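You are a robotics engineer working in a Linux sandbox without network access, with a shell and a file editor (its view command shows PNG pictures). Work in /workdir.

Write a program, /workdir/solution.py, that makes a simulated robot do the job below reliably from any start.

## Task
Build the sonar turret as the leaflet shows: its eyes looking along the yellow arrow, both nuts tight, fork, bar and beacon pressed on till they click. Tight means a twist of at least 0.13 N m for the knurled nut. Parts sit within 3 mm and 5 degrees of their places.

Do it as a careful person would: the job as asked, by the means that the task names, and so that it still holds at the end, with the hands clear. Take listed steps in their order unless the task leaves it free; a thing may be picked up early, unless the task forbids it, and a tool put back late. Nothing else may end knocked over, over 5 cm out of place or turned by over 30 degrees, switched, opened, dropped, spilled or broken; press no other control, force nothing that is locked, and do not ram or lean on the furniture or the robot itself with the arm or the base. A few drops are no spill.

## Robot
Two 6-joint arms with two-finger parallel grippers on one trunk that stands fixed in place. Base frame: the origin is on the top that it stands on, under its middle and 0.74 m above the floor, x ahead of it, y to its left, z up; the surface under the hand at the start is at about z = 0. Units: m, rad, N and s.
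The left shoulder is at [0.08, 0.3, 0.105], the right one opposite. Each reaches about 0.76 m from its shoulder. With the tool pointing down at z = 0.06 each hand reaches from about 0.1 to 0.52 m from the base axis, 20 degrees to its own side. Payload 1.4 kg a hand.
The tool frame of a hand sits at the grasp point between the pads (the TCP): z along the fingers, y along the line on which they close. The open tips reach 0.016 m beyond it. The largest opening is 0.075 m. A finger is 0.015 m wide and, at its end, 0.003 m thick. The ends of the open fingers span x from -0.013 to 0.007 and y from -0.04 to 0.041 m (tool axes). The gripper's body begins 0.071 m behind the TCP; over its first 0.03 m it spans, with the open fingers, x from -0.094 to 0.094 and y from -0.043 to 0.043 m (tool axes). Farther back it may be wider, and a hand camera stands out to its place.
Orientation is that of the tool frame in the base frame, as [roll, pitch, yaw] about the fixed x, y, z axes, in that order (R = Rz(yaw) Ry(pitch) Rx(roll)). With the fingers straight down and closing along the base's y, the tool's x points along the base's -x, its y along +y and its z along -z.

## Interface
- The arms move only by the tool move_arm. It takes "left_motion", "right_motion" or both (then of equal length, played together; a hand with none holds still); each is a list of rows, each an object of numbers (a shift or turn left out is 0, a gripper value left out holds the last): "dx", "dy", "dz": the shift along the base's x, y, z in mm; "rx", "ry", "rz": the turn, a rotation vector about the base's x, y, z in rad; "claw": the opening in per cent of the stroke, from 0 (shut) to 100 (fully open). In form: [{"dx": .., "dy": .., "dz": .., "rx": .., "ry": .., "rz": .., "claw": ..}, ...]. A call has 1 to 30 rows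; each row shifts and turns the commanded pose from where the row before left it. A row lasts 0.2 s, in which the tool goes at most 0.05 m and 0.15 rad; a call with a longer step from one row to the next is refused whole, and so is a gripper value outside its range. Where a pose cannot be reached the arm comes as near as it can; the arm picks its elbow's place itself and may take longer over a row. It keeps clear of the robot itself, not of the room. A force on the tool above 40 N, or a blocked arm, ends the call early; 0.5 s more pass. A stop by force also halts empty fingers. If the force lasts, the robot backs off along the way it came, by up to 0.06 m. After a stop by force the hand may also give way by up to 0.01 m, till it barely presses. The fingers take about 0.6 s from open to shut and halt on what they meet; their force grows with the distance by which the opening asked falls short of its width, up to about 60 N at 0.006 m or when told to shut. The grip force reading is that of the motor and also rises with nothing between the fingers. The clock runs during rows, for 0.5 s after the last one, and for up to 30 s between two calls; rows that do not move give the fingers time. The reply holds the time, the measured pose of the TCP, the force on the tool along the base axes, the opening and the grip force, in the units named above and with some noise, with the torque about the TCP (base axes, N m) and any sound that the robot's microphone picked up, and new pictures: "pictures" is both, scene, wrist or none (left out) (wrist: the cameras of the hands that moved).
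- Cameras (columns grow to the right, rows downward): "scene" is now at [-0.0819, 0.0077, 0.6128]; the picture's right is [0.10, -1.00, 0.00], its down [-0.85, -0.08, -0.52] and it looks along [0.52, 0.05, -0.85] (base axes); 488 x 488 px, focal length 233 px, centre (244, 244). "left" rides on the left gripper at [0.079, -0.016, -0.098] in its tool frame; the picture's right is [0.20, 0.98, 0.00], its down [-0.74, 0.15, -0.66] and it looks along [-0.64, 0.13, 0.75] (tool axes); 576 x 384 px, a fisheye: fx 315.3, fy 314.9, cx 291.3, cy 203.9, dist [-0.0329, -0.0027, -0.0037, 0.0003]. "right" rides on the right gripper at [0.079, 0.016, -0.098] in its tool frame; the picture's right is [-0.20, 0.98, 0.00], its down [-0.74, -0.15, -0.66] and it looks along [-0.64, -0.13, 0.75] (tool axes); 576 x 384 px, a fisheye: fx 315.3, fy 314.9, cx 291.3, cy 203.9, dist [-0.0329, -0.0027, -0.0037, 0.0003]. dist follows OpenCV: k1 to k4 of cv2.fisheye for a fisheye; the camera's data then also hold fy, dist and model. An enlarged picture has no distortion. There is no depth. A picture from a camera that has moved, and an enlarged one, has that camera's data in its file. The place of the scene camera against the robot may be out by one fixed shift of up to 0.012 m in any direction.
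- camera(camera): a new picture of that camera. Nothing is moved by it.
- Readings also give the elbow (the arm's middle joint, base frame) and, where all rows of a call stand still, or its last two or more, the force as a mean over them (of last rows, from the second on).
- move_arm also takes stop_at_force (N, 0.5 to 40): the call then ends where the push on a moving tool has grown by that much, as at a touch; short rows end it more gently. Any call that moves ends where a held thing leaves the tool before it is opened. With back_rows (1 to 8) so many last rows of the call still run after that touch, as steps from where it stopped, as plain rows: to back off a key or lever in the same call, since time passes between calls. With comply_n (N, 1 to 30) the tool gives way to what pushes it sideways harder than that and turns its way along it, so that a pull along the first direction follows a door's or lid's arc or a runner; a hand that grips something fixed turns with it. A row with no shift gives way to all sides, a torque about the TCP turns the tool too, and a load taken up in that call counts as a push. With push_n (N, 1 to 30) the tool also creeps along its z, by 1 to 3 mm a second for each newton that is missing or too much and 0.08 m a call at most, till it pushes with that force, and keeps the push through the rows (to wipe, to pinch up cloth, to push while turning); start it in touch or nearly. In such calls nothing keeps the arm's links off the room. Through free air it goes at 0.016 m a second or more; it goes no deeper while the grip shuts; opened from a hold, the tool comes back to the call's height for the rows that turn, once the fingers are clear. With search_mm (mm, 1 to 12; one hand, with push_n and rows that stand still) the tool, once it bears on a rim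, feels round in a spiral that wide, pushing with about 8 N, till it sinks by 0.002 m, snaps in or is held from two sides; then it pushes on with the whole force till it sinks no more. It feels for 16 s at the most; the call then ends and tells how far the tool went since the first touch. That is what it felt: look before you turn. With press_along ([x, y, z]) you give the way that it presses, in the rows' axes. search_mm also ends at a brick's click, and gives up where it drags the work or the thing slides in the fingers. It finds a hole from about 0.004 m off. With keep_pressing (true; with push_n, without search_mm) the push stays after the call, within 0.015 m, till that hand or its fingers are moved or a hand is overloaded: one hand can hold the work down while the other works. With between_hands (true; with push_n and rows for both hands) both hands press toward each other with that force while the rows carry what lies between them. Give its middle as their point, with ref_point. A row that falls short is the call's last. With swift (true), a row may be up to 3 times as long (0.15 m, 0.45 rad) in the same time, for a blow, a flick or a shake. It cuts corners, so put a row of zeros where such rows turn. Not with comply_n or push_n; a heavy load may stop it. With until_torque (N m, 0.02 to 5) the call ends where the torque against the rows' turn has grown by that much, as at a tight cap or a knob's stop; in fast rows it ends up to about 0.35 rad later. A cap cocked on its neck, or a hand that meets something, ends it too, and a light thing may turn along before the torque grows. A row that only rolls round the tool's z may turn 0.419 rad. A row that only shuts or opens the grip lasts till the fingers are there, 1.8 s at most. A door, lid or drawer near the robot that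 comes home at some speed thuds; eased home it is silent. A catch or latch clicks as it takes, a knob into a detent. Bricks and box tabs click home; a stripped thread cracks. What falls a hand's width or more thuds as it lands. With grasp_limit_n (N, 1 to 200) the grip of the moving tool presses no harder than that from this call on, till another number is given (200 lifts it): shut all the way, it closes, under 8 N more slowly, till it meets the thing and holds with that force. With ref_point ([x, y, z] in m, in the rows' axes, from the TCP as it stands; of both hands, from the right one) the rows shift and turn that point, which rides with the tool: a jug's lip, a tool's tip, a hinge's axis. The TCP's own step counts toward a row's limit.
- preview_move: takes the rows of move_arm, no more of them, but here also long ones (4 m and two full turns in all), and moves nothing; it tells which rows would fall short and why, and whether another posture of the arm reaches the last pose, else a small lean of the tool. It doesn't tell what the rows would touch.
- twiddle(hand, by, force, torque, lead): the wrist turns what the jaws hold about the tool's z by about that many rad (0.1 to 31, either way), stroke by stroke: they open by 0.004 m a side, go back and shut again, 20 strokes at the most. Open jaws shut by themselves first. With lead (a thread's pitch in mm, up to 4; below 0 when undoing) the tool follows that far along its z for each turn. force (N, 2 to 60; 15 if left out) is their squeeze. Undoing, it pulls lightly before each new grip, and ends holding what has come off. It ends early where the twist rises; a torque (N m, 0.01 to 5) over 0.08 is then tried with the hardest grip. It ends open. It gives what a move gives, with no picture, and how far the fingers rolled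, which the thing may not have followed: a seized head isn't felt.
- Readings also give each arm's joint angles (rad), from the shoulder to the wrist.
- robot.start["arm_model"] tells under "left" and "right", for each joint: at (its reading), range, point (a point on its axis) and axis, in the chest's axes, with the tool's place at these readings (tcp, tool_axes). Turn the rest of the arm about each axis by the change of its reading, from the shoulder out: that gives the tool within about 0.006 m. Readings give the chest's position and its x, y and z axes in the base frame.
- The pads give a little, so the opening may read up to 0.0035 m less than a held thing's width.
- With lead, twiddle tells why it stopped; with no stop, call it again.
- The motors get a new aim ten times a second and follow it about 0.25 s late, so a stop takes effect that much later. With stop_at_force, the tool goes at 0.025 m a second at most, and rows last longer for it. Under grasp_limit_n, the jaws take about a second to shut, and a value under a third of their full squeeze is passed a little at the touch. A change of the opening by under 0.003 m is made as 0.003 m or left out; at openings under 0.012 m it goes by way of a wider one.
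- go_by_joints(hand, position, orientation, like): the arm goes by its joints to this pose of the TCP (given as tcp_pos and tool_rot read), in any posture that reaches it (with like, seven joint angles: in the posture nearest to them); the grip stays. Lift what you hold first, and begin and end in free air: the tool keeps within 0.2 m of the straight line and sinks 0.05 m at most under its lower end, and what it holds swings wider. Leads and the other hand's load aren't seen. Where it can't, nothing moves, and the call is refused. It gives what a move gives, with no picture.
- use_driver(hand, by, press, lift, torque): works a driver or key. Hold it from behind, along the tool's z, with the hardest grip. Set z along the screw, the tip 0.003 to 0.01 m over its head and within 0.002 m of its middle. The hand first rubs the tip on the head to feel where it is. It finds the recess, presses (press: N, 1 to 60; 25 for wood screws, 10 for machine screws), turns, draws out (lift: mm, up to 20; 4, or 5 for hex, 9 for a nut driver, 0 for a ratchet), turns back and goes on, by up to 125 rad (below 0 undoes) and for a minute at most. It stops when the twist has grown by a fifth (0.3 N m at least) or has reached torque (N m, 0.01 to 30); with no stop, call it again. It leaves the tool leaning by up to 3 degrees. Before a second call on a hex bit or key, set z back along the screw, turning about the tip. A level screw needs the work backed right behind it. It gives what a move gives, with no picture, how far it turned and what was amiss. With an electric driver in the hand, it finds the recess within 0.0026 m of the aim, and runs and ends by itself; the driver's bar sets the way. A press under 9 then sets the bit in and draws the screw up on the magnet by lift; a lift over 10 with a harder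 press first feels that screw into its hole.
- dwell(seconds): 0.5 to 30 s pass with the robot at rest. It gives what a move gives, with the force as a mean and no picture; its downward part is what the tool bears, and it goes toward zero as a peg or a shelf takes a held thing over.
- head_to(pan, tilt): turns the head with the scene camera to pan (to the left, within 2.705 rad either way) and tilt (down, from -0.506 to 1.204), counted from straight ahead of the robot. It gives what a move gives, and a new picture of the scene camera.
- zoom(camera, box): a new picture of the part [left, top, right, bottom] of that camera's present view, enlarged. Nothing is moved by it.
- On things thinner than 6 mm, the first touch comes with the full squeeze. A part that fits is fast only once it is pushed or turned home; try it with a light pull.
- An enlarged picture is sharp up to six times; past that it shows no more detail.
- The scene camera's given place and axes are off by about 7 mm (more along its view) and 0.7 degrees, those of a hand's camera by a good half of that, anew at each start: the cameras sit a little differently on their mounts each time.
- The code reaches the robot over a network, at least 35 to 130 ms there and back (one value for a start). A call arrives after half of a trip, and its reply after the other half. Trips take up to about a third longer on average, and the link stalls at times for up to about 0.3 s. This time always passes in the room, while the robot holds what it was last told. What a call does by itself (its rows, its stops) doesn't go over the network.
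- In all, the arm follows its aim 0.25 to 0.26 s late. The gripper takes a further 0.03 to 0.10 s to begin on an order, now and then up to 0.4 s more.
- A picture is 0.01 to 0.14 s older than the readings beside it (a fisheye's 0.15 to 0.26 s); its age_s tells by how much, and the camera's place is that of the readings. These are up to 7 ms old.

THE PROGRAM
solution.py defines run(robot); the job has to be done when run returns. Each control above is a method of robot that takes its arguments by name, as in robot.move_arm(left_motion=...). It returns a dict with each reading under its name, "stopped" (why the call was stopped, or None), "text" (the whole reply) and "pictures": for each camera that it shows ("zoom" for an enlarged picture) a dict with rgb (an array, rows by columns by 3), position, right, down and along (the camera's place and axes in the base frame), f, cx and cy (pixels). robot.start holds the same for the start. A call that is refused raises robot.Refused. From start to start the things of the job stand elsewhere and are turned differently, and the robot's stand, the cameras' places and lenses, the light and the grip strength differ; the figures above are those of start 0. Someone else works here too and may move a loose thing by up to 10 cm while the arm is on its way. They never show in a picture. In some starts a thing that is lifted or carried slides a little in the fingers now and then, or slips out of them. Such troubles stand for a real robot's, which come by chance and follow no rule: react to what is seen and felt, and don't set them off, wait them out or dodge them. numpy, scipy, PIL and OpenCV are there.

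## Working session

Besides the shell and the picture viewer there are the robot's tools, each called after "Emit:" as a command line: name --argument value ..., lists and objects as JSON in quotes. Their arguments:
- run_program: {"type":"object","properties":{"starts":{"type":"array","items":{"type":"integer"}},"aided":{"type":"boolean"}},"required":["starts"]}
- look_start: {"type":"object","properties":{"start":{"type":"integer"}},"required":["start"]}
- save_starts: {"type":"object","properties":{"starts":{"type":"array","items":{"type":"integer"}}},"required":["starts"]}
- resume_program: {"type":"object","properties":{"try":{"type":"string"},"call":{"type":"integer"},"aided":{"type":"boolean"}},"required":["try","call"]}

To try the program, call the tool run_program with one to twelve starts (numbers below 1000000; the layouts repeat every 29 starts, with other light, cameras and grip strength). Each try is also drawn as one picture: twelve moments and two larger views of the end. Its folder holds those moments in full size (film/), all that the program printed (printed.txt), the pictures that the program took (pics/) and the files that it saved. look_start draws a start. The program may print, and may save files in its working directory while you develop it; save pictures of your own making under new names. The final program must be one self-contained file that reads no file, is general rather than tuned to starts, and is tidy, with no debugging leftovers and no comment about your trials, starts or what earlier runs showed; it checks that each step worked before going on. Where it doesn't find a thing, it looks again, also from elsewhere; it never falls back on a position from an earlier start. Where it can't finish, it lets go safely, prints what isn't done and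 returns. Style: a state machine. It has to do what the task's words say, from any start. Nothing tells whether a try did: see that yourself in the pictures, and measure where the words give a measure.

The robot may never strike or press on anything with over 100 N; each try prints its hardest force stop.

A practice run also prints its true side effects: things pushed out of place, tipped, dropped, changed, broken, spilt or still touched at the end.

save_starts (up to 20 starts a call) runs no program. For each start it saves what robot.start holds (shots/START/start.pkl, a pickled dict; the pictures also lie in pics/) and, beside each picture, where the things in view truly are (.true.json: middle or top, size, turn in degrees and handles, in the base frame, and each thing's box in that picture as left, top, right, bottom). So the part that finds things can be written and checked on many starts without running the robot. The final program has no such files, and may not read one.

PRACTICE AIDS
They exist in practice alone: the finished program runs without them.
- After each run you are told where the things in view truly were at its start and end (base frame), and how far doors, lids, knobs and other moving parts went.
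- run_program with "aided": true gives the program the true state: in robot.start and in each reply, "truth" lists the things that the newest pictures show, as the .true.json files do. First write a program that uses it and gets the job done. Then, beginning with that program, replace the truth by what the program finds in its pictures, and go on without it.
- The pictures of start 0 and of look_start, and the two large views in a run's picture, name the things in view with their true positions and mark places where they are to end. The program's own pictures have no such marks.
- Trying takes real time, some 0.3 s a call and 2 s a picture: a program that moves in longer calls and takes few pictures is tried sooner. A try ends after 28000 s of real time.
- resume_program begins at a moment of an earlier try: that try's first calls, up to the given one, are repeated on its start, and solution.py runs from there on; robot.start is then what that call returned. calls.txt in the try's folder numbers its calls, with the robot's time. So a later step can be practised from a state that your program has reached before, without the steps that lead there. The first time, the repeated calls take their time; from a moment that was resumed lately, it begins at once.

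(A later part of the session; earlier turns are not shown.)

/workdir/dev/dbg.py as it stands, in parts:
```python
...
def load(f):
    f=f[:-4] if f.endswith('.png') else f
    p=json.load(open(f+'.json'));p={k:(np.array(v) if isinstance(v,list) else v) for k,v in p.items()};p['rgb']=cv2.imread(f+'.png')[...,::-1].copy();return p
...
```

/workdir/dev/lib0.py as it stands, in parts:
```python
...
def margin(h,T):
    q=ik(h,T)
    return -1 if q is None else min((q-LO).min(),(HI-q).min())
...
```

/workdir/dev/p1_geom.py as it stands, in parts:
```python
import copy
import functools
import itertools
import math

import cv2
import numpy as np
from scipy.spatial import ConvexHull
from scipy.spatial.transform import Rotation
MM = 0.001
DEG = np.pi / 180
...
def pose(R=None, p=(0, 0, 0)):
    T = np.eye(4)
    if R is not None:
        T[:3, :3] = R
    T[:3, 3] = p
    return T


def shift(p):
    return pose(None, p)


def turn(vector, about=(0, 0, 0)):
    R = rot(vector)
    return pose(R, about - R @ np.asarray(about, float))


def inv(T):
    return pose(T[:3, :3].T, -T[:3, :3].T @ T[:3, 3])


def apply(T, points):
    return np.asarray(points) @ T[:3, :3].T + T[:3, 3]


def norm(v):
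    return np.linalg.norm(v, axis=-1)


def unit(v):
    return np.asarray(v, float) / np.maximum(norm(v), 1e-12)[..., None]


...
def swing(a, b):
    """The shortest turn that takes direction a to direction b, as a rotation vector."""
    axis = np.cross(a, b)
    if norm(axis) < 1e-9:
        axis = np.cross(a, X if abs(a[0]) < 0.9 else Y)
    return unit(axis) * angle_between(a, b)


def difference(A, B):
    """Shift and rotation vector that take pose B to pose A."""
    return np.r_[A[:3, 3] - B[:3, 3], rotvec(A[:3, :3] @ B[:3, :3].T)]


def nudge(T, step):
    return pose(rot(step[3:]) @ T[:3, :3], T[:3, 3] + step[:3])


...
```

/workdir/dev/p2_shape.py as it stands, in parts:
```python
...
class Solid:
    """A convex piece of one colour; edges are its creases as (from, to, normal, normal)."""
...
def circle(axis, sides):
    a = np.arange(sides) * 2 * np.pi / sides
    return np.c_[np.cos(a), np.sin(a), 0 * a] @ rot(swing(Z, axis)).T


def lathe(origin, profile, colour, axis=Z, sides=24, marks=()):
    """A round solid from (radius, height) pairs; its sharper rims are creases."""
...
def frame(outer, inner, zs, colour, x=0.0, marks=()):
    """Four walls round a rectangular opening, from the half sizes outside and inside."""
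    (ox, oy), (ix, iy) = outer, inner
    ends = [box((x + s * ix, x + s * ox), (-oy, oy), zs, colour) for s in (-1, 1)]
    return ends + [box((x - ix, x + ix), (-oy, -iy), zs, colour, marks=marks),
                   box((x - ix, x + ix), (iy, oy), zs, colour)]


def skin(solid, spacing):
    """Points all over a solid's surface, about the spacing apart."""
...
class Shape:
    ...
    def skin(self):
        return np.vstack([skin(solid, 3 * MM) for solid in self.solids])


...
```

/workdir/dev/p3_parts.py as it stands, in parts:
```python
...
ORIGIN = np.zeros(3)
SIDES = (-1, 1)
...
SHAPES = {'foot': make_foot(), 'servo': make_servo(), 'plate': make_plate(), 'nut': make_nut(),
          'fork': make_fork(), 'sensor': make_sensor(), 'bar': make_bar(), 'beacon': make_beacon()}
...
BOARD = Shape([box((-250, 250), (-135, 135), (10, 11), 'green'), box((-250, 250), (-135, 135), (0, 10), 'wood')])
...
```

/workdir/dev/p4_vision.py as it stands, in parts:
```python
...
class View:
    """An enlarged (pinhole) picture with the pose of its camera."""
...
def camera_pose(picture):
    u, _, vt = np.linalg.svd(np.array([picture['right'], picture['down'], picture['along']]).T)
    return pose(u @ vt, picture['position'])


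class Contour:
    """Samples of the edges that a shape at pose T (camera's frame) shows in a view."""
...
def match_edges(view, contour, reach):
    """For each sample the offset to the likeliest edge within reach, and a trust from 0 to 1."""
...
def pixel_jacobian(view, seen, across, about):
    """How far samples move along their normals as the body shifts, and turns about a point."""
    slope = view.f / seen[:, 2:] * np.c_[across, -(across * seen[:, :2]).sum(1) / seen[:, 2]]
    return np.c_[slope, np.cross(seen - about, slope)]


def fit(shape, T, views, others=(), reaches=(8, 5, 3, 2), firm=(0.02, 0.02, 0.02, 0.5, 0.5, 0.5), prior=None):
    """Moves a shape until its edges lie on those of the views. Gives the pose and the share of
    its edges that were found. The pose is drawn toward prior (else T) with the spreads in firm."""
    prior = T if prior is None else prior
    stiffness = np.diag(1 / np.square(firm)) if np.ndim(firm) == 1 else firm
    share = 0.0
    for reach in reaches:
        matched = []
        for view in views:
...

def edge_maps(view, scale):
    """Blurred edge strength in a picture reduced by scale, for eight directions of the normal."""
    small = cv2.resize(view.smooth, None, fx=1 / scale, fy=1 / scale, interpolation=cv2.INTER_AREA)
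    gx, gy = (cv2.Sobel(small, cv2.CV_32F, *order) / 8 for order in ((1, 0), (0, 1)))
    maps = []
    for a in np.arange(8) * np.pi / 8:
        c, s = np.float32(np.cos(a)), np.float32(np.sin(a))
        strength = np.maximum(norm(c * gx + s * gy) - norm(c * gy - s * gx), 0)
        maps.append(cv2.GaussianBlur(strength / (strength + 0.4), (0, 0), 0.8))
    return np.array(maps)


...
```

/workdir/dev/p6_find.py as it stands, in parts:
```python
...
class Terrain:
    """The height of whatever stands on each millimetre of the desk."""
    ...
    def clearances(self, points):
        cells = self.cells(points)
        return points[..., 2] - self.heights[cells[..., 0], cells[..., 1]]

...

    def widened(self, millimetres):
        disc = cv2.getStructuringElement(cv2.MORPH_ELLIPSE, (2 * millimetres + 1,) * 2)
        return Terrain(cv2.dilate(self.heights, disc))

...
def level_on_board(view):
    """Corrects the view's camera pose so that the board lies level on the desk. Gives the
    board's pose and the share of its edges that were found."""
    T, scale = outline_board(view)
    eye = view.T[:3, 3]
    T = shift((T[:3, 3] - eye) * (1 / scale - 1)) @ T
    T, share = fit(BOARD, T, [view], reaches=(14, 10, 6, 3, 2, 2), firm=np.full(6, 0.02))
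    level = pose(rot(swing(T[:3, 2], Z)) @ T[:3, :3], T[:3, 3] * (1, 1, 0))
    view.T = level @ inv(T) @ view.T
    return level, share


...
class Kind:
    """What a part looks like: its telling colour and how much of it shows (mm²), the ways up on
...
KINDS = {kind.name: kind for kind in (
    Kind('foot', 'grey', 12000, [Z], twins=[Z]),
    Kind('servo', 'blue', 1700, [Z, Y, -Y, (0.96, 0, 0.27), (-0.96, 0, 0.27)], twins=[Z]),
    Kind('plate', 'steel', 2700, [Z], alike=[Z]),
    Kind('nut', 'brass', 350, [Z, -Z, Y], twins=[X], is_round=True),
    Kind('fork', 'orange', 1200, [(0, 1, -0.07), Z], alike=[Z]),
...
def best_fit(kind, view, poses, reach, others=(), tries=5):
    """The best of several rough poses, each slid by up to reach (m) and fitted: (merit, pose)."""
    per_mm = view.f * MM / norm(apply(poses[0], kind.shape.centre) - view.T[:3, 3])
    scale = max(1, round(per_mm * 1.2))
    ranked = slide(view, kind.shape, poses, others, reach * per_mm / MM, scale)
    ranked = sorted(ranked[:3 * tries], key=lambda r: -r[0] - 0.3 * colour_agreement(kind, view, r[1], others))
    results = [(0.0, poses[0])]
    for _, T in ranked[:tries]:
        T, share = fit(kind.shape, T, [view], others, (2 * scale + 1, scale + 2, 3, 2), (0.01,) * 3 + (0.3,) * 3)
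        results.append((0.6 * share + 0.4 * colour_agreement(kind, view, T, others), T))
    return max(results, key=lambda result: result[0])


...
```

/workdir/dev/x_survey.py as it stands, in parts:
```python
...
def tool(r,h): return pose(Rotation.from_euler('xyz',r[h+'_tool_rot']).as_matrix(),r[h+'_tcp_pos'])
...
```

```bash
cd /workdir/dev; cat > p5_kin.py <<'EOF'
from p1_geom import *


# ---------------------------------------------------------------- the arms' linkage
# Joints: swivel, shoulder, elbow, wrist pitch, wrist yaw, roll; at zero the upper arm
# stands upright and the rest points ahead. Postures and poses may come in stacks.

LINKS = np.array([(0, 0, 0), (0.02, 0, 0), (0, 0, 0.264), (0.245, 0, 0.06), (0.074, 0, 0), (0, 0, 0)])
AXES = np.array([Z, Y, Y, Y, Z, X])
TOOL = pose(np.array([Z, Y, -X]), (0.1664, 0, -0.044))
LOWEST = np.array([-2.58, -1.536, -1.536, -1.536, -1.536, -2.059])
HIGHEST = np.array([2.58, 2.059, 1.483, 1.536, 1.536, 2.059])
BASES = {'left': np.array([0.06, 0.3, 0.105]), 'right': np.array([0.06, -0.3, 0.105])}


def joint_frames(base, q):
    """The frame after each joint, and last the tool's."""
    frames = [shift(base)]
    for link, axis, angle in zip(LINKS, AXES, np.moveaxis(q, -1, 0)[..., None, None]):
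        spin = np.pad(np.cross(np.eye(3), axis), (0, 1))
        frames.append(frames[-1] @ (shift(link) + np.sin(angle) * spin + (1 - np.cos(angle)) * spin @ spin))
    return np.array(frames[1:] + [frames[-1] @ TOOL])


def forward(base, q):
    return joint_frames(base, q)[-1]


def inverse(base, T):
    """Joint angles for a tool pose; not-a-number where it is too far."""
    R = T[..., :3, :3]
    x, y, z = np.moveaxis(T[..., :3, 3] - base - R @ (TOOL[:3, 3] @ TOOL[:3, :3]), -1, 0)
    swivel = np.arctan2(y, x)
    cos, sin = np.cos(swivel)[..., None], np.sin(swivel)[..., None]
    ahead, aside = cos * R[..., 0, :] + sin * R[..., 1, :], cos * R[..., 1, :] - sin * R[..., 0, :]
    pitch, yaw = np.arctan2(-R[..., 2, 2], ahead[..., 2]), np.arcsin(np.clip(aside[..., 2], -1, 1))
    upper, fore, crook = LINKS[2, 2], norm(LINKS[3]), np.arctan2(LINKS[3, 2], LINKS[3, 0])
    out, up = np.hypot(x, y) - LINKS[1, 0] - LINKS[4, 0] * np.cos(pitch), z + LINKS[4, 0] * np.sin(pitch)
    cosine = (out ** 2 + up ** 2 - upper ** 2 - fore ** 2) / (2 * upper * fore)
    bend = np.arccos(np.where(np.abs(cosine) < 1, cosine, np.nan))
    shoulder = np.arctan2(out, up) - np.arctan2(fore * np.sin(bend), upper + fore * cosine)
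    elbow = bend + crook - np.pi / 2
    wrist = (pitch - shoulder - elbow + np.pi) % (2 * np.pi) - np.pi
    return np.stack([swivel, shoulder, elbow, wrist, yaw, np.arctan2(aside[..., 0], aside[..., 1])], -1)


def leeway(q):
    """How far the joints are from their nearest stop; below zero where the pose is out of reach."""
    return np.nan_to_num(np.minimum(q - LOWEST, HIGHEST - q).min(-1), nan=-1.0)


def jacobian(frames, point):
    """Shift of a point of the tool, and its turn, for each joint."""
    axes = np.einsum('nij,nj->ni', frames[:6, :3, :3], AXES)
    return np.c_[np.cross(axes, point - frames[:6, :3, 3]), axes].T
EOF
python - <<'EOF'
import sys;sys.path.insert(0,'/workdir/dev')
from p5_kin import *
import time
q=np.random.uniform(-.7,.7,(1000,6));q[:,2]+=.4
T=forward(BASES['left'],q);print(np.nanmedian(np.abs(inverse(BASES['left'],T)-q)))
t=time.time();[forward(BASES['left'],q[0]) for _ in range(100)];print((time.time()-t)*10)
t=time.time();[inverse(BASES['left'],T[0]) for _ in range(100)];print((time.time()-t)*10)
print(forward(BASES['left'],np.array([0,-.25,-1.05,1.3,0,0])).round(3),forward(BASES['right'],np.array([0,-1.0,.7,1.25,0,0])).round(3))
import pickle
d=pickle.load(open('/workdir/shots/0/start.pkl','rb'))
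print({k:v for k,v in d.items() if k not in('pictures','arm_model','text')})
print({k:v for k,v in d['pictures']['left'].items() if k!='rgb'})
EOF
cd /workdir; cat tab.py; python tab.py | cut -c1-260 | head -40
```

```text
1.1102230246251565e-16
0.25721073150634766
0.04291534423828125
[[ 0.     0.     1.     0.263]
 [ 0.     1.     0.     0.3  ]
 [-1.     0.     0.     0.569]
 [ 0.     0.     0.     1.   ]] [[-0.813  0.     0.582  0.178]
 [ 0.     1.     0.    -0.3  ]
 [-0.582  0.    -0.813  0.156]
 [ 0.     0.     0.     1.   ]]
{'stopped': None, 'clock': 0.0, 'left_tcp_pos': [0.3977, 0.2967, 0.1242], 'left_tool_rot': [-3.136, -0.021, 3.14], 'left_contact_force': [0.2, -1.0, -0.1], 'left_ft_torque': [-0.02, 0.0, 0.02], 'left_grip_width': 0.0749, 'left_grip_force': 0.0, 'left_joint angles': [0.007, 0.452, 0.0, 1.274, 1.436, 1.566, 0.005], 'left_elbow': [0.1949, 0.2991, 0.342], 'right_tcp_pos': [0.308, -0.298, 0.1818], 'right_tool_rot': [-3.14, 0.501, -3.126], 'right_contact_force': [0.4, -0.7, -0.4], 'right_ft_torque': [0.0, -0.03, 0.01], 'right_grip_width': 0.0749, 'right_grip_force': 0.1, 'right_joint angles': [0.009, -0.361, 0.0, 1.925, 1.079, 1.569, -0.007], 'right_elbow': [-0.0131, -0.3009, 0.3519], 'chest position': [-0.0, 0.0001, 0.105], 'chest axes': [[1.0, 0.0, 0.0], [0.0, 1.0, 0.0], [0.0, 0.0, 1.0]], 'head pan, tilt': [0.099, 1.025]}
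{'position': array([0.3221, 0.2815, 0.2234]), 'right': array([-0.202 ,  0.9794, -0.0025]), 'down': array([0.7527, 0.1569, 0.6394]), 'along': array([ 0.6266,  0.1272, -0.769 ]), 'f': 315.3, 'cx': 291.3, 'cy': 203.9, 'fy': 314.9, 'dist': array([-0.0329, -0.0027, -0.0037,  0.0003]), 'model': 'fisheye', 'age_s': 0.195}
import json,glob,pickle
import numpy as np
for s in range(29):
    th={}
    for c in ['scene','left','right']:
        for t in json.load(open(f'shots/{s}/pics/000_{c}.true.json'))['things']:
            key=(t['name'],tuple(t['centre']))
            th[key]=t
    d=pickle.load(open(f'shots/{s}/start.pkl','rb'))
    print('---',s,d['head pan, tilt'],d['left_tcp_pos'],d['right_tcp_pos'],d['pictures']['scene']['position'],d['pictures']['scene']['f'],d['pictures']['left']['f'])
    for k in sorted(th):
        t=th[k]
        print('   %-20s'%t['name'],t['centre'],t.get('yaw'),t.get('tilt'),t.get('foot_top_z'),[x for x in t if x not in('name','centre','yaw','tilt','foot_top_z','size','box')] if 'shirt' not in t['name'] else '')
--- 0 [0.099, 1.025] [0.3977, 0.2967, 0.1242] [0.308, -0.298, 0.1818] [-0.0819  0.0077  0.6128] 233.1 315.3
   blue pan servo       [0.407, 0.284, 0.034] -52.0 0 [0.011, 0.057] []
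   clamp plate          [0.458, 0.186, 0.025] -135.0 0 [0.023, 0.027] []
   knurled nut          [0.447, 0.11, 0.017] 5.0 0 [0.011, 0.023] []
   knurled nut          [0.53, 0.24, 0.017] 31.0 0 [0.011, 0.023] []
   leaflet              [0.504, -0.087, 0.133] -135.0 0 [0.0, 0.265] []
   red beacon           [0.198, 0.228, 0.009] -177.0 93 [-0.003, 0.02] []
   sensor fork          [0.277, 0.212, 0.016] -152.0 115 [-0.004, 0.036] []
   sonar sensor         [0.219, 0.067, 0.019] 166.0 87 [0.011, 0.028] []
   teal club t-shirt    [0.695, 0.439, 0.043] None None None 
   top bar              [0.267, -0.132, 0.019] -144.0 0 [0.011, 0.027] []
   turret foot          [0.309, 0.108, 0.041] -135.0 0 [0.011, 0.07] []
   turret parts board   [0.341, 0.077, 0.013] -135.0 0 [0.0, 0.025] []
--- 1 [0.15, 0.834] [0.3984, 0.2968, 0.1129] [0.3087, -0.2973, 0.1819] [-0.0685  0.0138  0.6292] 251.1 315.3
   blue pan servo       [0.467, 0.104, 0.034] -116.0 0 [0.011, 0.057] []
   clamp plate          [0.458, 0.186, 0.025] -135.0 0 [0.023, 0.027] []
   knurled nut          [0.261, 0.273, 0.006] 81.0 0 [0.0, 0.012] []
   leaflet              [0.504, -0.087, 0.133] -135.0 0 [0.0, 0.265] []
   red beacon           [0.288, -0.097, 0.02] -56.0 93 [0.008, 0.031] []
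   sensor fork          [0.382, -0.022, 0.018] -139.0 94 [0.009, 0.028] []
   sonar sensor         [0.227, -0.108, 0.022] -130.0 23 [0.006, 0.038] []
   teal club t-shirt    [0.695, 0.439, 0.043] None None None 
   top bar              [0.246, 0.165, 0.019] -148.0 0 [0.011, 0.027] []
   turret foot          [0.309, 0.108, 0.041] -135.0 0 [0.011, 0.07] []
   turret parts board   [0.341, 0.077, 0.013] -135.0 0 [0.0, 0.025] []
--- 2 [0.014, 1.107] [0.3962, 0.2973, 0.1131] [0.3975, -0.2968, 0.1201] [-0.0883  0.001   0.6067] 202.1 315.3
   blue pan servo       [0.354, 0.27, 0.01] 36.0 90 [0.0, 0.02] []
   clamp plate          [0.364, 0.13, 0.025] -93.0 0 [0.023, 0.027] []
   knurled nut          [0.412, 0.031, 0.017] -153.0 0 [0.011, 0.023] []
   knurled nut          [0.445, -0.188, 0.017] -5.0 0 [0.011, 0.023] []
   leaflet              [0.583, -0.04, 0.133] -93.0 0 [0.0, 0.265] []
   red beacon           [0.127, -0.085, 0.009] 63.0 93 [-0.003, 0.02] []
   sensor fork          [0.264, -0.219, 0.018] 13.0 94 [0.009, 0.028] []
   sonar sensor         [0.418, -0.27, 0.022] 3.0 23 [0.006, 0.038] []
   teal club t-shirt    [0.331, 0.452, 0.043] None None None 
   top bar              [0.228, -0.158, 0.019] 102.0 0 [0.011, 0.027] []
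   turret foot          [0.185, 0.07, 0.036] 2.0 5 [0.0, 0.071] []
   turret parts board   [0.351, -0.029, 0.013] -93.0 0 [0.0, 0.025] []
--- 3 [0.33, 0.963] [0.3983, 0.2969, 0.1192] [0.3973, -0.2973, 0.1214] [-0.081   0.027   0.6179] 209.2 315.3
   blue pan servo       [0.145, 0.125, 0.01] -90.0 90 [0.0, 0.02] []Traceback (most recent call last):
  File "/workdir/tab.py", line 13, in <module>
    print('   %-20s'%t['name'],t['centre'],t.get('yaw'),t.get('tilt'),t.get('foot_top_z'),[x for x in t if x not in('name','centre','yaw','tilt','foot_top_z','size','box')] if 'shirt' not in t['name'] else '')
    ~~~~~^^^^^^^^^^^^^^^^^^^^^^^^^^^^^^^^^^^^^^^^^^^^^^^^^^^^^^^^^^^^^^^^^^^^^^^^^^^^^^^^^^^^^^^^^^^^^^^^^^^^^^^^^^^^^^^^^^^^^^^^^^^^^^^^^^^^^^^^^^^^^^^^^^^^^^^^^^^^^^^^^^^^^^^^^^^^^^^^^^^^^^^^^^^^^^^^^^^^^^^^
BrokenPipeError: [Errno 32] Broken pipe
```

```bash
cd /workdir/dev; python - <<'EOF'
import re
s=open('p1_geom.py').read()
s=s.replace("import copy\nimport functools\nimport itertools\nimport math\n","import collections\nimport copy\nimport functools\nimport itertools\n")
s=s.replace("from scipy.spatial import ConvexHull","from scipy.linalg import block_diag\nfrom scipy.spatial import ConvexHull")
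s=s.replace('''def apply(T, points):
    return np.asarray(points) @ T[:3, :3].T + T[:3, 3]
''','''def apply(T, points):
    """Points as placed by a pose, or by each of a stack of poses."""
    return np.asarray(points) @ np.swapaxes(T[..., :3, :3], -1, -2) + (T[:, None] if T.ndim > 2 else T)[..., :3, 3]


def shifted(T, step):
    T = T.copy()
    T[..., :3, 3] += step
    return T
''')
s+='''

def spreads(shifts, turns):
    """A covariance of poses from its spreads in mm and degrees."""
    return np.diag(np.square(np.r_[np.ones(3) * shifts * MM, np.ones(3) * turns * DEG]))
'''
open('p1_geom.py','w').write(s)

s=open('p4_vision.py').read()
a=s.index('def fit(');b=s.index('def edge_maps')
s=s[:a]+'''Fit = collections.namedtuple('Fit', 'pose share noise rest')


def fit(shape, T, view, others, reaches, doubt, prior=None):
    """Moves a shape until its edges lie on those of the view, drawn toward prior (else T) as far as
    the covariance doubt allows. Gives the pose, the share of its edges that were found, the
    covariance of what the edges tell, and the further step that they alone would take."""
    prior = (T if prior is None else prior) @ shift(shape.centre)
    firmness, back = np.linalg.inv(doubt), inv(view.T)
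    others = [(s, back @ P) for s, P in others]
    for reach in reaches:
        contour = Contour(view, shape, back @ T, others)
        if len(contour.points) < 12:
            return Fit(T, 0.0, None, None)
        offsets, trust = match_edges(view, contour, reach)
        targets = contour.pixels + offsets[:, None] * contour.across
        for spread in np.array([1, 0.5, 0.3, 0.25]) * reach + 0.2:
            middle, seen = apply(T, shape.centre), apply(back @ T, contour.points)
            error = ((targets - view.pixels(seen)) * contour.across).sum(1)
            J = pixel_jacobian(view, seen, contour.across, apply(back, middle)) @ np.kron(np.eye(2), back[:3, :3])
            w = contour.weights * trust / (1 + (error / spread) ** 2) ** 2 / (4 * spread ** 2)
            H, pull = J.T @ (J * w[:, None]) + np.diag([25.0] * 3 + [0.1] * 3), J.T @ (w * error)
            step = np.linalg.solve(H + firmness, pull + firmness @ difference(prior, T @ shift(shape.centre)))
            T = shift(step[:3]) @ turn(step[3:], middle) @ T
    share = np.average(np.minimum(2 * trust, 1) * np.exp(-(error / 1.5) ** 2), weights=contour.weights)
    return Fit(T, share, np.linalg.inv(H), np.linalg.solve(H, pull) - step)


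'''+s[b:]
open('p4_vision.py','w').write(s)

s=open('p6_find.py').read()
s=s.replace("T, share = fit(BOARD, T, [view], reaches=(14, 10, 6, 3, 2, 2), firm=np.full(6, 0.02))","T, share, *_ = fit(BOARD, T, view, (), (14, 10, 6, 3, 2, 2), spreads(20, 1.2))")
s=s.replace("T, share = fit(kind.shape, T, [view], others, (2 * scale + 1, scale + 2, 3, 2), (0.01,) * 3 + (0.3,) * 3)","T, share, *_ = fit(kind.shape, T, view, others, (2 * scale + 1, scale + 2, 3, 2), spreads(10, 17))")
s=s.replace('''    def widened(self''','''    def block(self, outline, height):
        """Adds an upright prism."""
        cells = self.cells(outline)
        low, high = cells.min(0), cells.max(0) + 1
        prism = cv2.fillConvexPoly(np.zeros(high - low, np.float32),
                                   cv2.convexHull((cells - low)[:, ::-1].astype(np.int32)), float(height))
        patch = self.heights[low[0]:high[0], low[1]:high[1]]
        np.maximum(patch, prism, patch)

    def copy(self):
        return Terrain(self.heights.copy())

    def widened(self''')
s=s.replace("Kind('plate', 'steel', 2700, [Z], alike=[Z])","Kind('plate', 'steel', 2700, [Z], alike=[Z])")
open('p6_find.py','w').write(s)
EOF
cat > p7_belief.py <<'EOF'
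from p6_find import *


# ---------------------------------------------------------------- what is believed about all poses

class Belief:
    """A Kalman filter over the errors of all frames: the arms, the cameras and the parts."""

    def __init__(self):
        self.frames, self.P = [], np.zeros((0, 0))

    def add(self, frame, covariance):
        self.frames.append(frame)
        self.P = block_diag(self.P, covariance)
        return slice(len(self.P) - len(covariance), len(self.P))

    def doubt(self, base, frame):
        """The covariance of a frame's pose against another's, in the room's axes."""
        H = frame.slope(frame.middle) - base.slope(frame.middle)
        return H @ self.P @ H.T

    def measure(self, base, frame, T, noise, rest=0.0):
        """Takes in that the frame stands at T, nudged by rest, if base is where it is believed."""
        relative = inv(base.pose) @ T @ shift(frame.pivot)
        applied = np.zeros(len(self.P))
        for _ in range(3):
            H = frame.slope(frame.middle) - base.slope(frame.middle)
            gain = np.linalg.solve(H @ self.P @ H.T + noise, H @ self.P).T
            error = difference(base.pose @ relative, frame.pose @ shift(frame.pivot)) + rest
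            step = gain @ (error + H @ applied) - applied
            applied += step
            for each in self.frames:
                each.correct(step[each.slots])
        kept = np.eye(len(self.P)) - gain @ H
        self.P = kept @ self.P @ kept.T + gain @ noise @ gain.T


class Frame:
    """An uncertain pose that rides on a parent frame. Its errors count in its own axes, about its pivot."""

    def __init__(self, belief, parent, local, covariance, pivot=ORIGIN):
        self.belief, self.parent, self.local, self.pivot = belief, parent, local, pivot
        self.slots = belief.add(self, covariance)

    @property
    def pose(self):
        return self.parent.pose @ self.local if self.parent else self.local

    @property
    def middle(self):
        return apply(self.pose, self.pivot)

    def own_slope(self, point):
        R = self.pose[:3, :3]
        return np.block([[R, np.cross(R.T, point - self.middle).T], [0 * R, R]])

    def slope(self, point):
        """How a point of the frame shifts, and the frame turns, with each of the belief's errors."""
        H = self.parent.slope(point) if self.parent else np.zeros((6, len(self.belief.P)))
        H[:, self.slots] += self.own_slope(point)
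        return H

    def correct(self, step):
        self.local = self.local @ shift(step[:3]) @ turn(step[3:], self.pivot)

    def loosen(self, covariance):
        """Adds doubt, given in the room's axes."""
        back = self.own_slope(self.middle).T
        self.belief.P[self.slots, self.slots] += back @ covariance @ back.T

    def attach(self, parent):
        """Lets it ride on another frame from where it is."""
        before, T = self.slope(self.middle), self.pose
        self.parent, self.local = parent, inv(parent.pose) @ T
        change = np.eye(len(self.belief.P))
        change[self.slots] += self.own_slope(self.middle).T @ (before - self.slope(self.middle))
        self.belief.P = change @ self.belief.P @ change.T

    def put(self, parent, T, covariance):
        """Forgets where it was."""
        self.parent, self.local = parent, inv(parent.pose) @ T
        self.belief.P[self.slots] = self.belief.P[:, self.slots] = 0
        self.loosen(covariance)


class Part(Frame):
    def __init__(self, belief, name):
        self.name, self.kind, self.shape = name, KINDS[name], SHAPES[name]
        super().__init__(belief, None, np.eye(4), spreads(0, 0), self.shape.centre)
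EOF
cat > p8_robot.py <<'EOF'
from p5_kin import *
from p7_belief import *


# ---------------------------------------------------------------- the robot's cameras and arms

STROKE = 0.075
PARKED = {'left': np.array([0, -0.25, -1.05, 1.3, 0, 0]), 'right': np.array([0, -1.0, 0.7, 1.25, 0, 0])}

# Sections of a finger along the tool's z: z, front x, back x, inner y, outer y.
FINGER = np.array([(16, 7, -4.73, -0.18, 2.77), (-4.24, 5.89, -22.79, 0.28, 6.78), (-36, 6.59, -53.78, 2.8, 17.26),
                   (-49, 7, -97, 4, 26)])


class Trouble(Exception):
    """A step did not go as it should."""


@functools.lru_cache(8)
def finger_shape(width):
    solids = []
    for s in SIDES:
        corners = [[(x, s * (width / MM / 2 + y), z) for x, y in
                    ((front, inner), (front, outer), (back, inner), (back, inner + 1.5))]
                   for z, front, back, inner, outer in FINGER[:3]]
        solids += [Solid(a + b, 'black') for a, b in zip(corners, corners[1:])]
    return Shape(solids)


def read_tool(reply, side):
    return pose(Rotation.from_euler('xyz', reply[side + '_tool_rot']).as_matrix(), reply[side + '_tcp_pos'])


def rows_through(poses):
    steps = [difference(B, A) / ((MM,) * 3 + (1,) * 3) for A, B in zip(poses, poses[1:])]
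    return [dict(zip(('dx', 'dy', 'dz', 'rx', 'ry', 'rz'), step.tolist())) for step in steps]


def straight_rows(step, pace):
    """Equal rows for a shift and a turn, each shifting by no more than the pace."""
    n = int(max(norm(step[:3]) / pace, norm(step[3:]) / 0.12)) + 1
    return rows_through([np.eye(4), nudge(np.eye(4), step / n)]) * n


class Link:
    """The line to the robot; keeps the arms' readings fresh."""

    def __init__(self, robot):
        self.robot, self.arms, self.reply = robot, [], robot.start

    def __call__(self, control, **arguments):
        try:
            self.reply = getattr(self.robot, control)(**arguments)
        except self.robot.Refused as refusal:
            raise Trouble(f'{control} was refused: {refusal}')
        for arm in self.arms:
            arm.read(self.reply)
        return self.reply


class HandCamera(Frame):
    def __init__(self, belief, arm, picture):
        mount = inv(arm.read_pose) @ camera_pose(picture)
        super().__init__(belief, arm, mount, spreads(3.5, 0.35))
        self.arm, self.bias = arm, 0.0
        self.focal, self.centre = np.array([picture['f'], picture['fy']]), np.array([picture['cx'], picture['cy']])
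        self.distortion, self.size = picture['dist'], np.array(picture['rgb'].shape[1::-1])

    def pixels(self, seen):
        """Of points in the camera's frame, in its fisheye picture."""
        angle = np.arctan2(norm(seen[..., :2]), seen[..., 2])[..., None]
        bent = angle * (1 + sum(k * angle ** (2 * i + 2) for i, k in enumerate(self.distortion)))
        return self.centre + self.focal * bent * unit(seen[..., :2])

    def view(self, points, margin):
        """An enlarged picture of the points, with a margin (m) round them."""
        seen = apply(inv(self.pose), points)
        pixels = np.clip(self.pixels(seen), 0, self.size)
        low, high = pixels.min(0), pixels.max(0)
        side = np.clip((high - low).max() + 2 * margin * self.focal[0] / norm(seen).min(), 120, self.size[1])
        corner = np.clip((low + high - side) / 2, 0, self.size - side)
        reply = self.arm.link('zoom', camera=self.arm.side, box=[*corner.tolist(), *(corner + side).tolist()])
        view = View(reply['pictures']['zoom'], self.pose, self.bias)
        self.bias = view.bias
        return view


class Arm(Frame):
    """The frame is the tool's. Each joint is off its reading by a fixed amount, by play that
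    changes as it moves, and by a flex that grows with its load's lever."""

    OFFSET = np.array([1.5, 1.5, 1.5, 1.5, 1.5, 3.5]) * DEG
    PLAY = np.array([0.15, 0.15, 0.15, 0.3, 0.3, 0.4]) * DEG
    FLEX, FLEX_SPREAD = np.full(6, 3 * DEG), np.full(6, 2 * DEG)
    WEIGHT_AT = np.array([-0.044, 0, -0.11])

    def __init__(self, belief, stand, link, side):
        self.link, self.side, self.base = link, side, BASES[side]
        self.errors = np.array([np.zeros(6), np.zeros(6), self.FLEX])
        self.q = inverse(self.base, read_tool(link.reply, side))
        super().__init__(belief, stand, None, np.diag(np.square(np.r_[self.OFFSET, self.PLAY, self.FLEX_SPREAD])))
        self.read(link.reply)
        link.arms.append(self)
        self.camera = HandCamera(belief, self, link.reply['pictures'][side])
        self.fingers = Frame(belief, self, np.eye(4), spreads(0, 0))

    def read(self, reply):
        self.read_pose, self.width = read_tool(reply, self.side), reply[self.side + '_grip_width']
        q = inverse(self.base, self.read_pose)
        q = np.where(np.isnan(q), self.q, q)
        travel = np.maximum(np.abs(q - self.q) - 0.001, 0)
        kept = np.exp(-(travel + 0.2 * travel.max()) / 0.1)
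        play = np.arange(6, 12) + self.slots.start
        self.belief.P[play] *= kept[:, None]
        self.belief.P[:, play] *= kept
        self.belief.P[play, play] += (1 - kept ** 2) * self.PLAY ** 2
        self.errors[1] *= kept
        self.q, self.levers = q, self.levers_at(q)
        self.fingers_pivot = ORIGIN
        self.correct(np.zeros(18))

    def levers_at(self, q):
        frames = joint_frames(self.base, q)
        return -jacobian(frames, apply(frames[-1], self.WEIGHT_AT))[2]

    def bend(self, levers):
        return self.errors[0] + self.errors[1] + self.errors[2] * levers

    def correct(self, step):
        self.errors += step.reshape(3, 6)
        self.frames = joint_frames(self.base, self.q + self.bend(self.levers))
        self.local = self.frames[-1]

    def own_slope(self, point):
        J = jacobian(self.parent.pose @ self.frames, point)
        return np.c_[J, J, J * self.levers]

    def posture(self, T):
        """The readings at which the tool truly has the pose, or each of a stack of poses."""
        q = inverse(self.base, inv(self.parent.pose) @ T)
        return q - self.bend(self.levers_at(q) if q.ndim == 1 else self.levers)

    def skeleton(self, q):
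        """The joints' frames in the room at these readings."""
        return self.parent.pose @ joint_frames(self.base, q + self.bend(self.levers))

    def play(self, rows, **options):
        """Runs rows; gives the last reply, which may tell of a stop."""
        for first in range(0, len(rows), 30):
            reply = self.link('move_arm', **{self.side + '_motion': rows[first:first + 30]}, **options)
            if reply['stopped']:
                break
        return reply

    def move(self, rows):
        if stop := self.play(rows)['stopped']:
            raise Trouble(f'the {self.side} arm was stopped: {stop}')

    def follow(self, postures):
        """Goes by its joints through the postures, with a breath at each."""
        rows = []
        for a, b in zip([self.q] + postures, postures):
            poses = forward(self.base, np.linspace(a, b, 21))
            steps = np.array([difference(B, A) for A, B in zip(poses, poses[1:])])
            n = int(21 * max(norm(steps[:, :3]).max() / 0.045, norm(steps[:, 3:]).max() / 0.14)) + 1
            rows += rows_through(forward(self.base, np.linspace(a, b, n + 1))) + [{}]
        self.move(rows)
        if np.abs(self.q - postures[-1]).max() > 0.15:
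            raise Trouble(f'the {self.side} arm fell short')

    def way_to(self, T):
        """The shift and turn, as read, that bring the tool truly to the pose."""
        q = self.posture(T)
        if leeway(q) < -0.01:
            raise Trouble(f"a pose is out of the {self.side} arm's reach")
        return difference(forward(self.base, q), self.read_pose)

    def glide(self, T, within=1.5 * MM, pace=15 * MM, tries=3):
        """Goes straight to the pose, and again by what it missed. Gives what it misses in the end."""
        for left in range(tries, -1, -1):
            step = self.way_to(T)
            missed = max(norm(step[:3]), 0.04 * norm(step[3:]))
            if missed < within or not left:
                return missed
            self.move(straight_rows(step, pace) + [{}])

    def open(self, width):
        if abs(width - self.width) > 1.5 * MM:
            self.move([{'claw': 100 * min(width / STROKE, 1)}])

    def shut(self, force):
        self.play([{'claw': 0}], grasp_limit_n=force)
EOF
grep -n "Refused" -r /workdir/runs/*/printed.txt | head -3; cat /workdir/runs/011_start0/calls.txt | head -8
```

```text
/workdir/runs/005_start0/printed.txt:1:/workdir/runs/005_start0 ['.link', 'solution.py', 'printed.txt', 'pics'] ['Refused', '__class__', '__delattr__', '__dict__', '__dir__', '__doc__', '__eq__', '__firstlineno__', '__format__', '__ge__', '__getattr__', '__getattribute__', '__getstate__', '__gt__', '__hash__', '__init__', '__init_subclass__', '__le__', '__lt__', '__module__', '__ne__', '__new__', '__reduce__', '__reduce_ex__', '__repr__', '__setattr__', '__sizeof__', '__static_attributes__', '__str__', '__subclasshook__', '__weakref__', '_answer', '_n', 'start']
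1 1.6 s move_arm
2 3.1 s go_by_joints
3 3.9 s move_arm
4 4.0 s zoom
5 5.3 s go_by_joints
6 6.1 s move_arm
7 6.1 s zoom
8 7.5 s go_by_joints
```

```bash
cd /workdir/dev; sed -i '/fingers_pivot/d' p8_robot.py; cat > p9_plan.py <<'EOF'
from p8_robot import *


# ---------------------------------------------------------------- free room for an arm

GAP = 6 * MM
HOVER = 35 * MM


def finger_points(zs, spacing):
    """Points of both fingers: x, y from the pad's face, z, the side, and 1 where the finger stands open."""
    points = []
    for z in zs:
        front, back, inner, outer = (np.interp(-z, -FINGER[:, 0], column) for column in FINGER.T[1:])
        for x, s in itertools.product(np.linspace(back, front, int((front - back) / spacing) + 2), SIDES):
            points += [(x, s * y, z, s, opened) for y, opened in ((inner + 1, 0), (inner, 1), (outer, 1))]
    return np.array(points) * (MM, MM, MM, 1, 1)


def housing_points():
    rack = box((-97, 10), (-45, 45), (-100, -52), 'black')
    motor = lathe(at(-44), [(34, -200), (34, -100)], 'black', sides=10)
    camera = box((72, 101), (-32, 32), (-125, -96), 'black')
    stick = box((10, 72), (-18, 18), (-125, -95), 'black')
    return np.pad(np.vstack([skin(solid, 16 * MM) for solid in (rack, motor, camera, stick)]), ((0, 0), (0, 2)))


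TIPS = finger_points(np.arange(16, -15, -3), 5)
BODY = np.vstack([finger_points((-22, -31, -40, -49), 12), housing_points()])
GIRTH = 0.04 * np.vstack([circle(Z, 8), 0.7 * (circle(Z, 8) - Z), -Z])


def gripper_points(T, points, width, gap):
    """The points for a stack of tool poses, with the fingers gap off a thing of the width."""
    spread = points[:, 3] * (np.reshape(width, (-1, 1)) / 2 + points[:, 4] * gap)
    return apply(T, points[:, :3]) + spread[..., None] * T[:, None, :3, 1]


def way_up(T):
    """The direction nearest to upward in which open fingers slip off a thing."""
    return unit(Z - T[..., :3, 1] * T[..., 2:3, 1])


def shortfall(value, wanted):
    return np.clip(1 - value / wanted, 0, None)


class Space:
    """Judges tool poses and paths by the room that they leave. Costs are infinite where there is none."""

    def __init__(self, terrain):
        self.terrain = terrain
        self.tight = terrain.widened(1)
        self.close = self.tight.widened(3)
        self.near = self.close.widened(4)
        self.wide = self.near.widened(6).widened(6)

    def body_room(self, arm, q, width, gap, load=()):
        """Clearance of the arm and the gripper's body under a small and a large side margin."""
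        frames = arm.skeleton(q)
        shoulder, elbow, wrist, neck = frames[1:5, :, None, :3, 3]
        body = gripper_points(frames[-1], BODY, width, gap)
        along = np.clip(((body[:, ::4] - shoulder) * (elbow - shoulder)).sum(-1) / LINKS[2, 2] ** 2, 0, 1)
        from_upper_arm = norm(body[:, ::4] - shoulder - along[..., None] * (elbow - shoulder)).min(1) - 0.05
        spine = np.concatenate([elbow + (wrist - elbow) * np.linspace(0.3, 1, 7)[:, None],
                                (wrist + neck) / 2, neck], 1)
        points = [body, (spine[:, :, None] + GIRTH).reshape(len(q), -1, 3)]
        points = np.concatenate(points + ([apply(frames[-1], load)] if len(load) else []), 1)
        return [np.minimum(side.clearances(points).min(1), from_upper_arm) for side in (self.near, self.wide)]

    def costs(self, arm, T, width, gap=GAP):
        """Of a stack of poses at which the fingers take or leave a thing."""
        width, costs = np.broadcast_to(width, len(T)), np.full(len(T), np.inf)
        i = np.flatnonzero((T[:, 2, 2] < -0.2) & (np.abs(T[:, 2, 1]) < 0.7))
        q = arm.posture(T[i])
        reach = np.minimum(leeway(q), leeway(arm.posture(shifted(T[i], HOVER * Z))))
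        i, q, reach = (a[reach > 0.04] for a in (i, q, reach))
        tips = gripper_points(T[i], TIPS, width[i], gap)
        touch = np.minimum(self.tight.clearances(tips), self.tight.clearances(
            tips + 12 * MM * way_up(T[i])[:, None])).min(1)
        i, q, reach, tips, touch = (a[touch > 0.3 * MM] for a in (i, q, reach, tips, touch))
        if len(i):
            near, wide = self.body_room(arm, q, width[i], gap)
            costs[i] = (np.where(near > 2 * MM, 0, np.inf) + 2 * shortfall(reach, 0.3) ** 2
                        + shortfall(touch, 2.5 * MM) + 1.5 * (self.close.clearances(tips).min(1) < 0)
                        + shortfall(near, 10 * MM) + 0.7 * (wide < 0)
                        + 0.4 * q[:, 4] ** 2 + 0.05 * q[:, 5] ** 2 + 0.7 * (1 + T[i, 2, 2]) + 4 * T[i, 2, 1] ** 2)
        return costs

    def path(self, arm, goal, load=()):
        """Postures through which the arm gets to the goal, with load as points in the tool's frame."""
        def lifts(q):
            T = forward(arm.base, q)
            raised = [inverse(arm.base, shifted(T, h * Z)) for h in (0.03, 0.06, 0.1, 0.16)]
            raised += [q - a * np.eye(6)[1] for a in (0.2, 0.45, 0.8)] + [(q + PARKED['left']) / 2]
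            return [[]] + [[p] for p in raised if leeway(p) > 0.02]

        def cost(route):
            q = np.vstack([np.linspace(a, b, int(np.abs(b - a).max() / 0.05) + 2)
                           for a, b in zip([arm.q] + route, route)])
            near, wide = self.body_room(arm, q, arm.width, 0, load)
            tips = arm.skeleton(q)[-1, :, :3, 3]
            from_ends = np.minimum(norm(tips - tips[0]), norm(tips - tips[-1]))
            danger = (shortfall(near, np.minimum(0.02, min(near[0], near[-1]) / 2 + from_ends / 4).clip(MM)) * 10
                      + shortfall(wide, 0.03).clip(0, 2) * np.minimum(from_ends / 0.05, 1))
            return 2 * danger.max() + norm(np.diff(tips, axis=0)).sum() + 0.03 * len(route), near.min(), near[[0, -1]]

        tips = gripper_points(np.eye(4)[None], TIPS[::5], arm.width, 0)[0]
        load = np.vstack([tips, load]) if len(load) else tips
        routes = [a + b + [goal] for a in lifts(arm.q) for b in lifts(goal)]
        (_, least, ends), route = min(((cost(route), route) for route in routes), key=lambda pair: pair[0][0])
        if least < min(0, *ends) - 2 * MM:
            raise Trouble(f'no free way for the {arm.side} arm')
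        return route


# ---------------------------------------------------------------- ways to hold the parts

PITCH_STEP = 7.5 * DEG
LEANS = np.arange(-2, 3)
LEAN_COSTS = 0.35 * LEANS ** 2
REGRIP_COST = 4.0


class Grips:
    """A table of tool poses in a part's frame, with a column for each pitch about the closing line.
    Holds are (closing line, point between the pads, width, how far the tips may pass that point, cost).
    Stands are the ways up on which the part may be set down."""

    def __init__(self, name, holds, stands, force):
        self.kind, self.holds, self.stands, self.force = KINDS[name], holds, unit(stands), force

    @functools.cached_property
    def table(self):
        poses, widths, costs = [], [], []
        for axis, point, width, depths, cost in self.holds:
            for depth, y in itertools.product(depths, (axis, -axis)):
                start = pose(np.array([np.cross(y, -Z), y, -Z]).T, point * MM)
                poses.append([start @ turn(k * PITCH_STEP * Y) @ shift(at(-1.1, 0, depth - 16) * MM)
                              for k in range(48)])
                widths.append([width * MM] * 48)
                costs.append([cost + 0.15 * (depths[0] - depth)] * 48)
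        poses, widths, costs = np.array(poses), np.array(widths), np.array(costs)
        points = gripper_points(poses.reshape(-1, 4, 4), np.vstack([TIPS, BODY]), widths, GAP)
        for solid in self.kind.shape.solids:
            near = np.argwhere(norm(points - solid.centre) < solid.radius)
            inside = (points[tuple(near.T)] @ solid.planes[:, :3].T + solid.planes[:, 3]).max(1) < 0
            costs.flat[near[inside, 0]] = np.inf
        return poses, widths, costs

    def variants(self, T):
        """All poses in which the part looks and works the same as at T."""
        if not self.kind.is_round:
            return T @ np.array(self.kind.alike)
        level = np.arctan2(T[2, 1], T[2, 0]) if abs(T[2, 2]) < 0.9 else 0.0
        return T @ np.array([turn((level + spin) * Z) for spin in np.arange(0, 360, 15) * DEG])

    def rate(self, space, arm, T, gap=GAP):
        """For each grip its cost with the part at T, and the tool's pose."""
        poses, widths, costs = self.table
        tools = self.variants(T)[:, None, None] @ poses
        usable = np.broadcast_to(np.isfinite(costs), tools.shape[:3])
        rated = np.full(usable.shape, np.inf)
        rated[usable] = space.costs(arm, tools[usable], np.broadcast_to(widths, usable.shape)[usable], gap)
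        return rated.min(0), np.take_along_axis(tools, rated.argmin(0)[None, ..., None, None], 0)[0]

    def placings(self, terrain, spots):
        """Poses in which the part may be set down at the spots."""
        shape, found = self.kind.shape, []
        for up, spot in itertools.product(self.stands, spots):
            yaws = 1 if self.kind.is_round and abs(up[2]) > 0.9 else 12
            for yaw in np.arange(yaws) * 30 * DEG:
                R = rot(yaw * Z) @ rot(swing(up, Z))
                found.append(terrain.rest(shape, pose(R, spot - R @ shape.centre)))
        return found


GRIPS = {grips.kind.name: grips for grips in (
    Grips('foot', [(Y, at(0, 0, 25), 27.2, (11, 8), 0)], [Z], 45),
    Grips('servo', [(Y, at(0, 0, 29), 20, (7, 5), 0), (Y, at(0, 0, 17), 20, (7, 4), 0),
                    (X, at(0, 0, 27.5), 54, (6, 4, 2), 0.3)], [Z, Y, -Y], 35),
    Grips('plate', [(Y, at(0, 0, 2), 35.6, (5, 3, 1), 0)], [Z], 35),
    Grips('nut', [(Y, at(0, 0, 8), 19.5, (6, 4, 2), 0)], [Z, Y], 30),
    Grips('fork', [(X, at(0, 0, 24), 57.8, (6, 4, 2, 0), 0), (Y, at(0, 0, 11.8), 15.8, (4, 2), 0.5)],
          [(0, 1, -0.07)], 35),
    Grips('sensor', [(X, at(0, 0, 21), 46, (4, 2, 0, -1), 0), (X, at(0, -7.5, 13), 38.9, (5, 3, 1), 0),
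                     (Y, at(0, -1.3, 23), 4.3, (2,), 0)], [Y, -Y, (0, 0.39, 0.92)], 25),
    Grips('bar', [(Y, at(0, 0, 6), 16, (4, 2), 0), (X, at(0, 0, 4), 62, (2, 0), 0.5)], [Z, Y], 35),
    Grips('beacon', [(Y, at(0, 0, 16), 17.5, (6, 4, 2), 0)], [(0, 1, -0.05)], 35))}


def free_spots(terrain, radius, arms, count):
    """Level places with room for a thing of the radius, handy for the arms and some way apart."""
    coarse = terrain.widened(2).heights[::4, ::4]
    rough = cv2.morphologyEx(coarse, cv2.MORPH_GRADIENT, np.ones((3, 3))) > MM
    room = 4 * MM * cv2.distanceTransform((~rough & (coarse < BOARD_TOP + MM)).astype(np.uint8), cv2.DIST_L2, 5)
    cells = np.argwhere(room > radius)
    points = np.c_[cells * 4 * MM + terrain.CORNER, coarse[tuple(cells.T)]]
    merits = np.minimum(room[tuple(cells.T)] - radius, 0.05)
    for arm in arms:
        merits -= 8 * (norm(points[:, :2] - apply(arm.parent.pose, arm.base)[:2]) - 0.28) ** 2
    spots = []
    while len(spots) < count and np.isfinite(merits).any():
        spots.append(points[merits.argmax()])
        merits[norm(points - spots[-1]) < 0.07] = -np.inf
    return spots


class Plan:
    """The cheapest chain of picks that brings a part into a grip in which it can be put where it belongs.
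    finish holds, for each arm, the cost of ending in each grip."""

    def __init__(self, grips, space, finish, T, shunned=()):
        self.grips, self.space, self.onward, self.stops = grips, space, dict(finish), []
        self.first = {arm: grips.rate(space, arm, T) for arm in finish}
        for arm, row, column in shunned:
            self.first[arm][0][row, (column + LEANS[1:-1]) % 48] += 3
        if self.best()[0] > REGRIP_COST + 1:
            self.add_stops(finish)

    def best(self):
        """The cost of the whole chain, and the arm, grip and tool pose of its first pick."""
        options = []
        for arm, (costs, tools) in self.first.items():
            total = costs + self.grips.table[2] + self.onward[arm]
            grip = np.unravel_index(total.argmin(), total.shape)
            options.append((total[grip], arm, grip, tools[grip]))
        return min(options, key=lambda option: option[0])

    def add_stops(self, finish):
        """Allows for setting the part down and taking it anew, up to three times."""
        takers = [arm for arm in finish if np.isfinite(finish[arm]).any()]
        nearest = min(finish, key=lambda arm: self.first[arm][0].min())
        arms = [arm for arm in finish if arm in takers or arm is nearest]
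        spots = free_spots(self.space.terrain, self.grips.kind.shape.radius + 0.012, arms, 3)
        poses = self.grips.placings(self.space.terrain, spots)
        if not poses:
            return
        rated = {arm: np.array([self.grips.rate(self.space, arm, T)[0] for T in poses]) for arm in arms}
        for _ in range(3):
            rest = REGRIP_COST + np.min([(rated[arm] + self.grips.table[2] + self.onward[arm]).min((1, 2))
                                         for arm in arms], 0)
            for arm in arms:
                setting = (rated[arm] + rest[:, None, None]).min(0)
                self.onward[arm] = np.min([finish[arm]] + [np.roll(setting, lean, 1) + cost
                                                           for lean, cost in zip(LEANS, LEAN_COSTS)], 0)
        self.stops = [(cost, T) for cost, T in zip(rest, poses) if np.isfinite(cost)]

    def set_down(self, arm, held, width):
        """The cost and the tool's pose for setting down a part whose pose in the tool's frame is held."""
        options = [(np.inf, None)]
        shape = self.grips.kind.shape
        for rest, T in self.stops:
            tools = self.grips.variants(T) @ inv(held)
            tools = tools[np.abs(tools[:, 2, 1]) < 0.2]
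            middle, ground = apply(T, shape.centre), apply(T, shape.vertices)[:, 2].min()
            for lean, cost in zip(LEANS, LEAN_COSTS) if len(tools) else ():
                leaning = np.array([turn(lean * PITCH_STEP * tool[:3, 1], middle) @ tool for tool in tools])
                leaning[:, 2, 3] += ground - apply(leaning @ held, shape.vertices)[..., 2].min(1)
                costs = self.space.costs(arm, leaning, width, GAP / 2)
                options.append((rest + cost + costs.min(), leaning[costs.argmin()]))
        return min(options, key=lambda option: option[0])
EOF
python - <<'EOF'
import sys,time;sys.path.insert(0,'/workdir/dev')
from p9_plan import *
print(len(TIPS),len(BODY))
for n,g in GRIPS.items():
    t=time.time();P,W,C=g.table;print(n,C.shape,np.isfinite(C).sum(1),round(time.time()-t,2))
EOF
```

```text
420 555
foot (4, 48) [19 19 19 19] 0.22
servo (14, 48) [48 48 48 48 48 48 48 48 48 48 48 48 48 48] 0.16
plate (6, 48) [48 48 48 48 48 48] 0.05
nut (6, 48) [48 48 48 48 48 48] 0.03
fork (12, 48) [48 48 48 48 48 48 48 48 48 48 48 48] 0.22
sensor (16, 48) [48 48 48 48 48 48 48 48  9  9 21 21 20 21 10 10] 0.16
bar (8, 48) [48 48 48 48 48 48 48 48] 0.05
beacon (6, 48) [48 48 48 48 48 48] 0.04
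```

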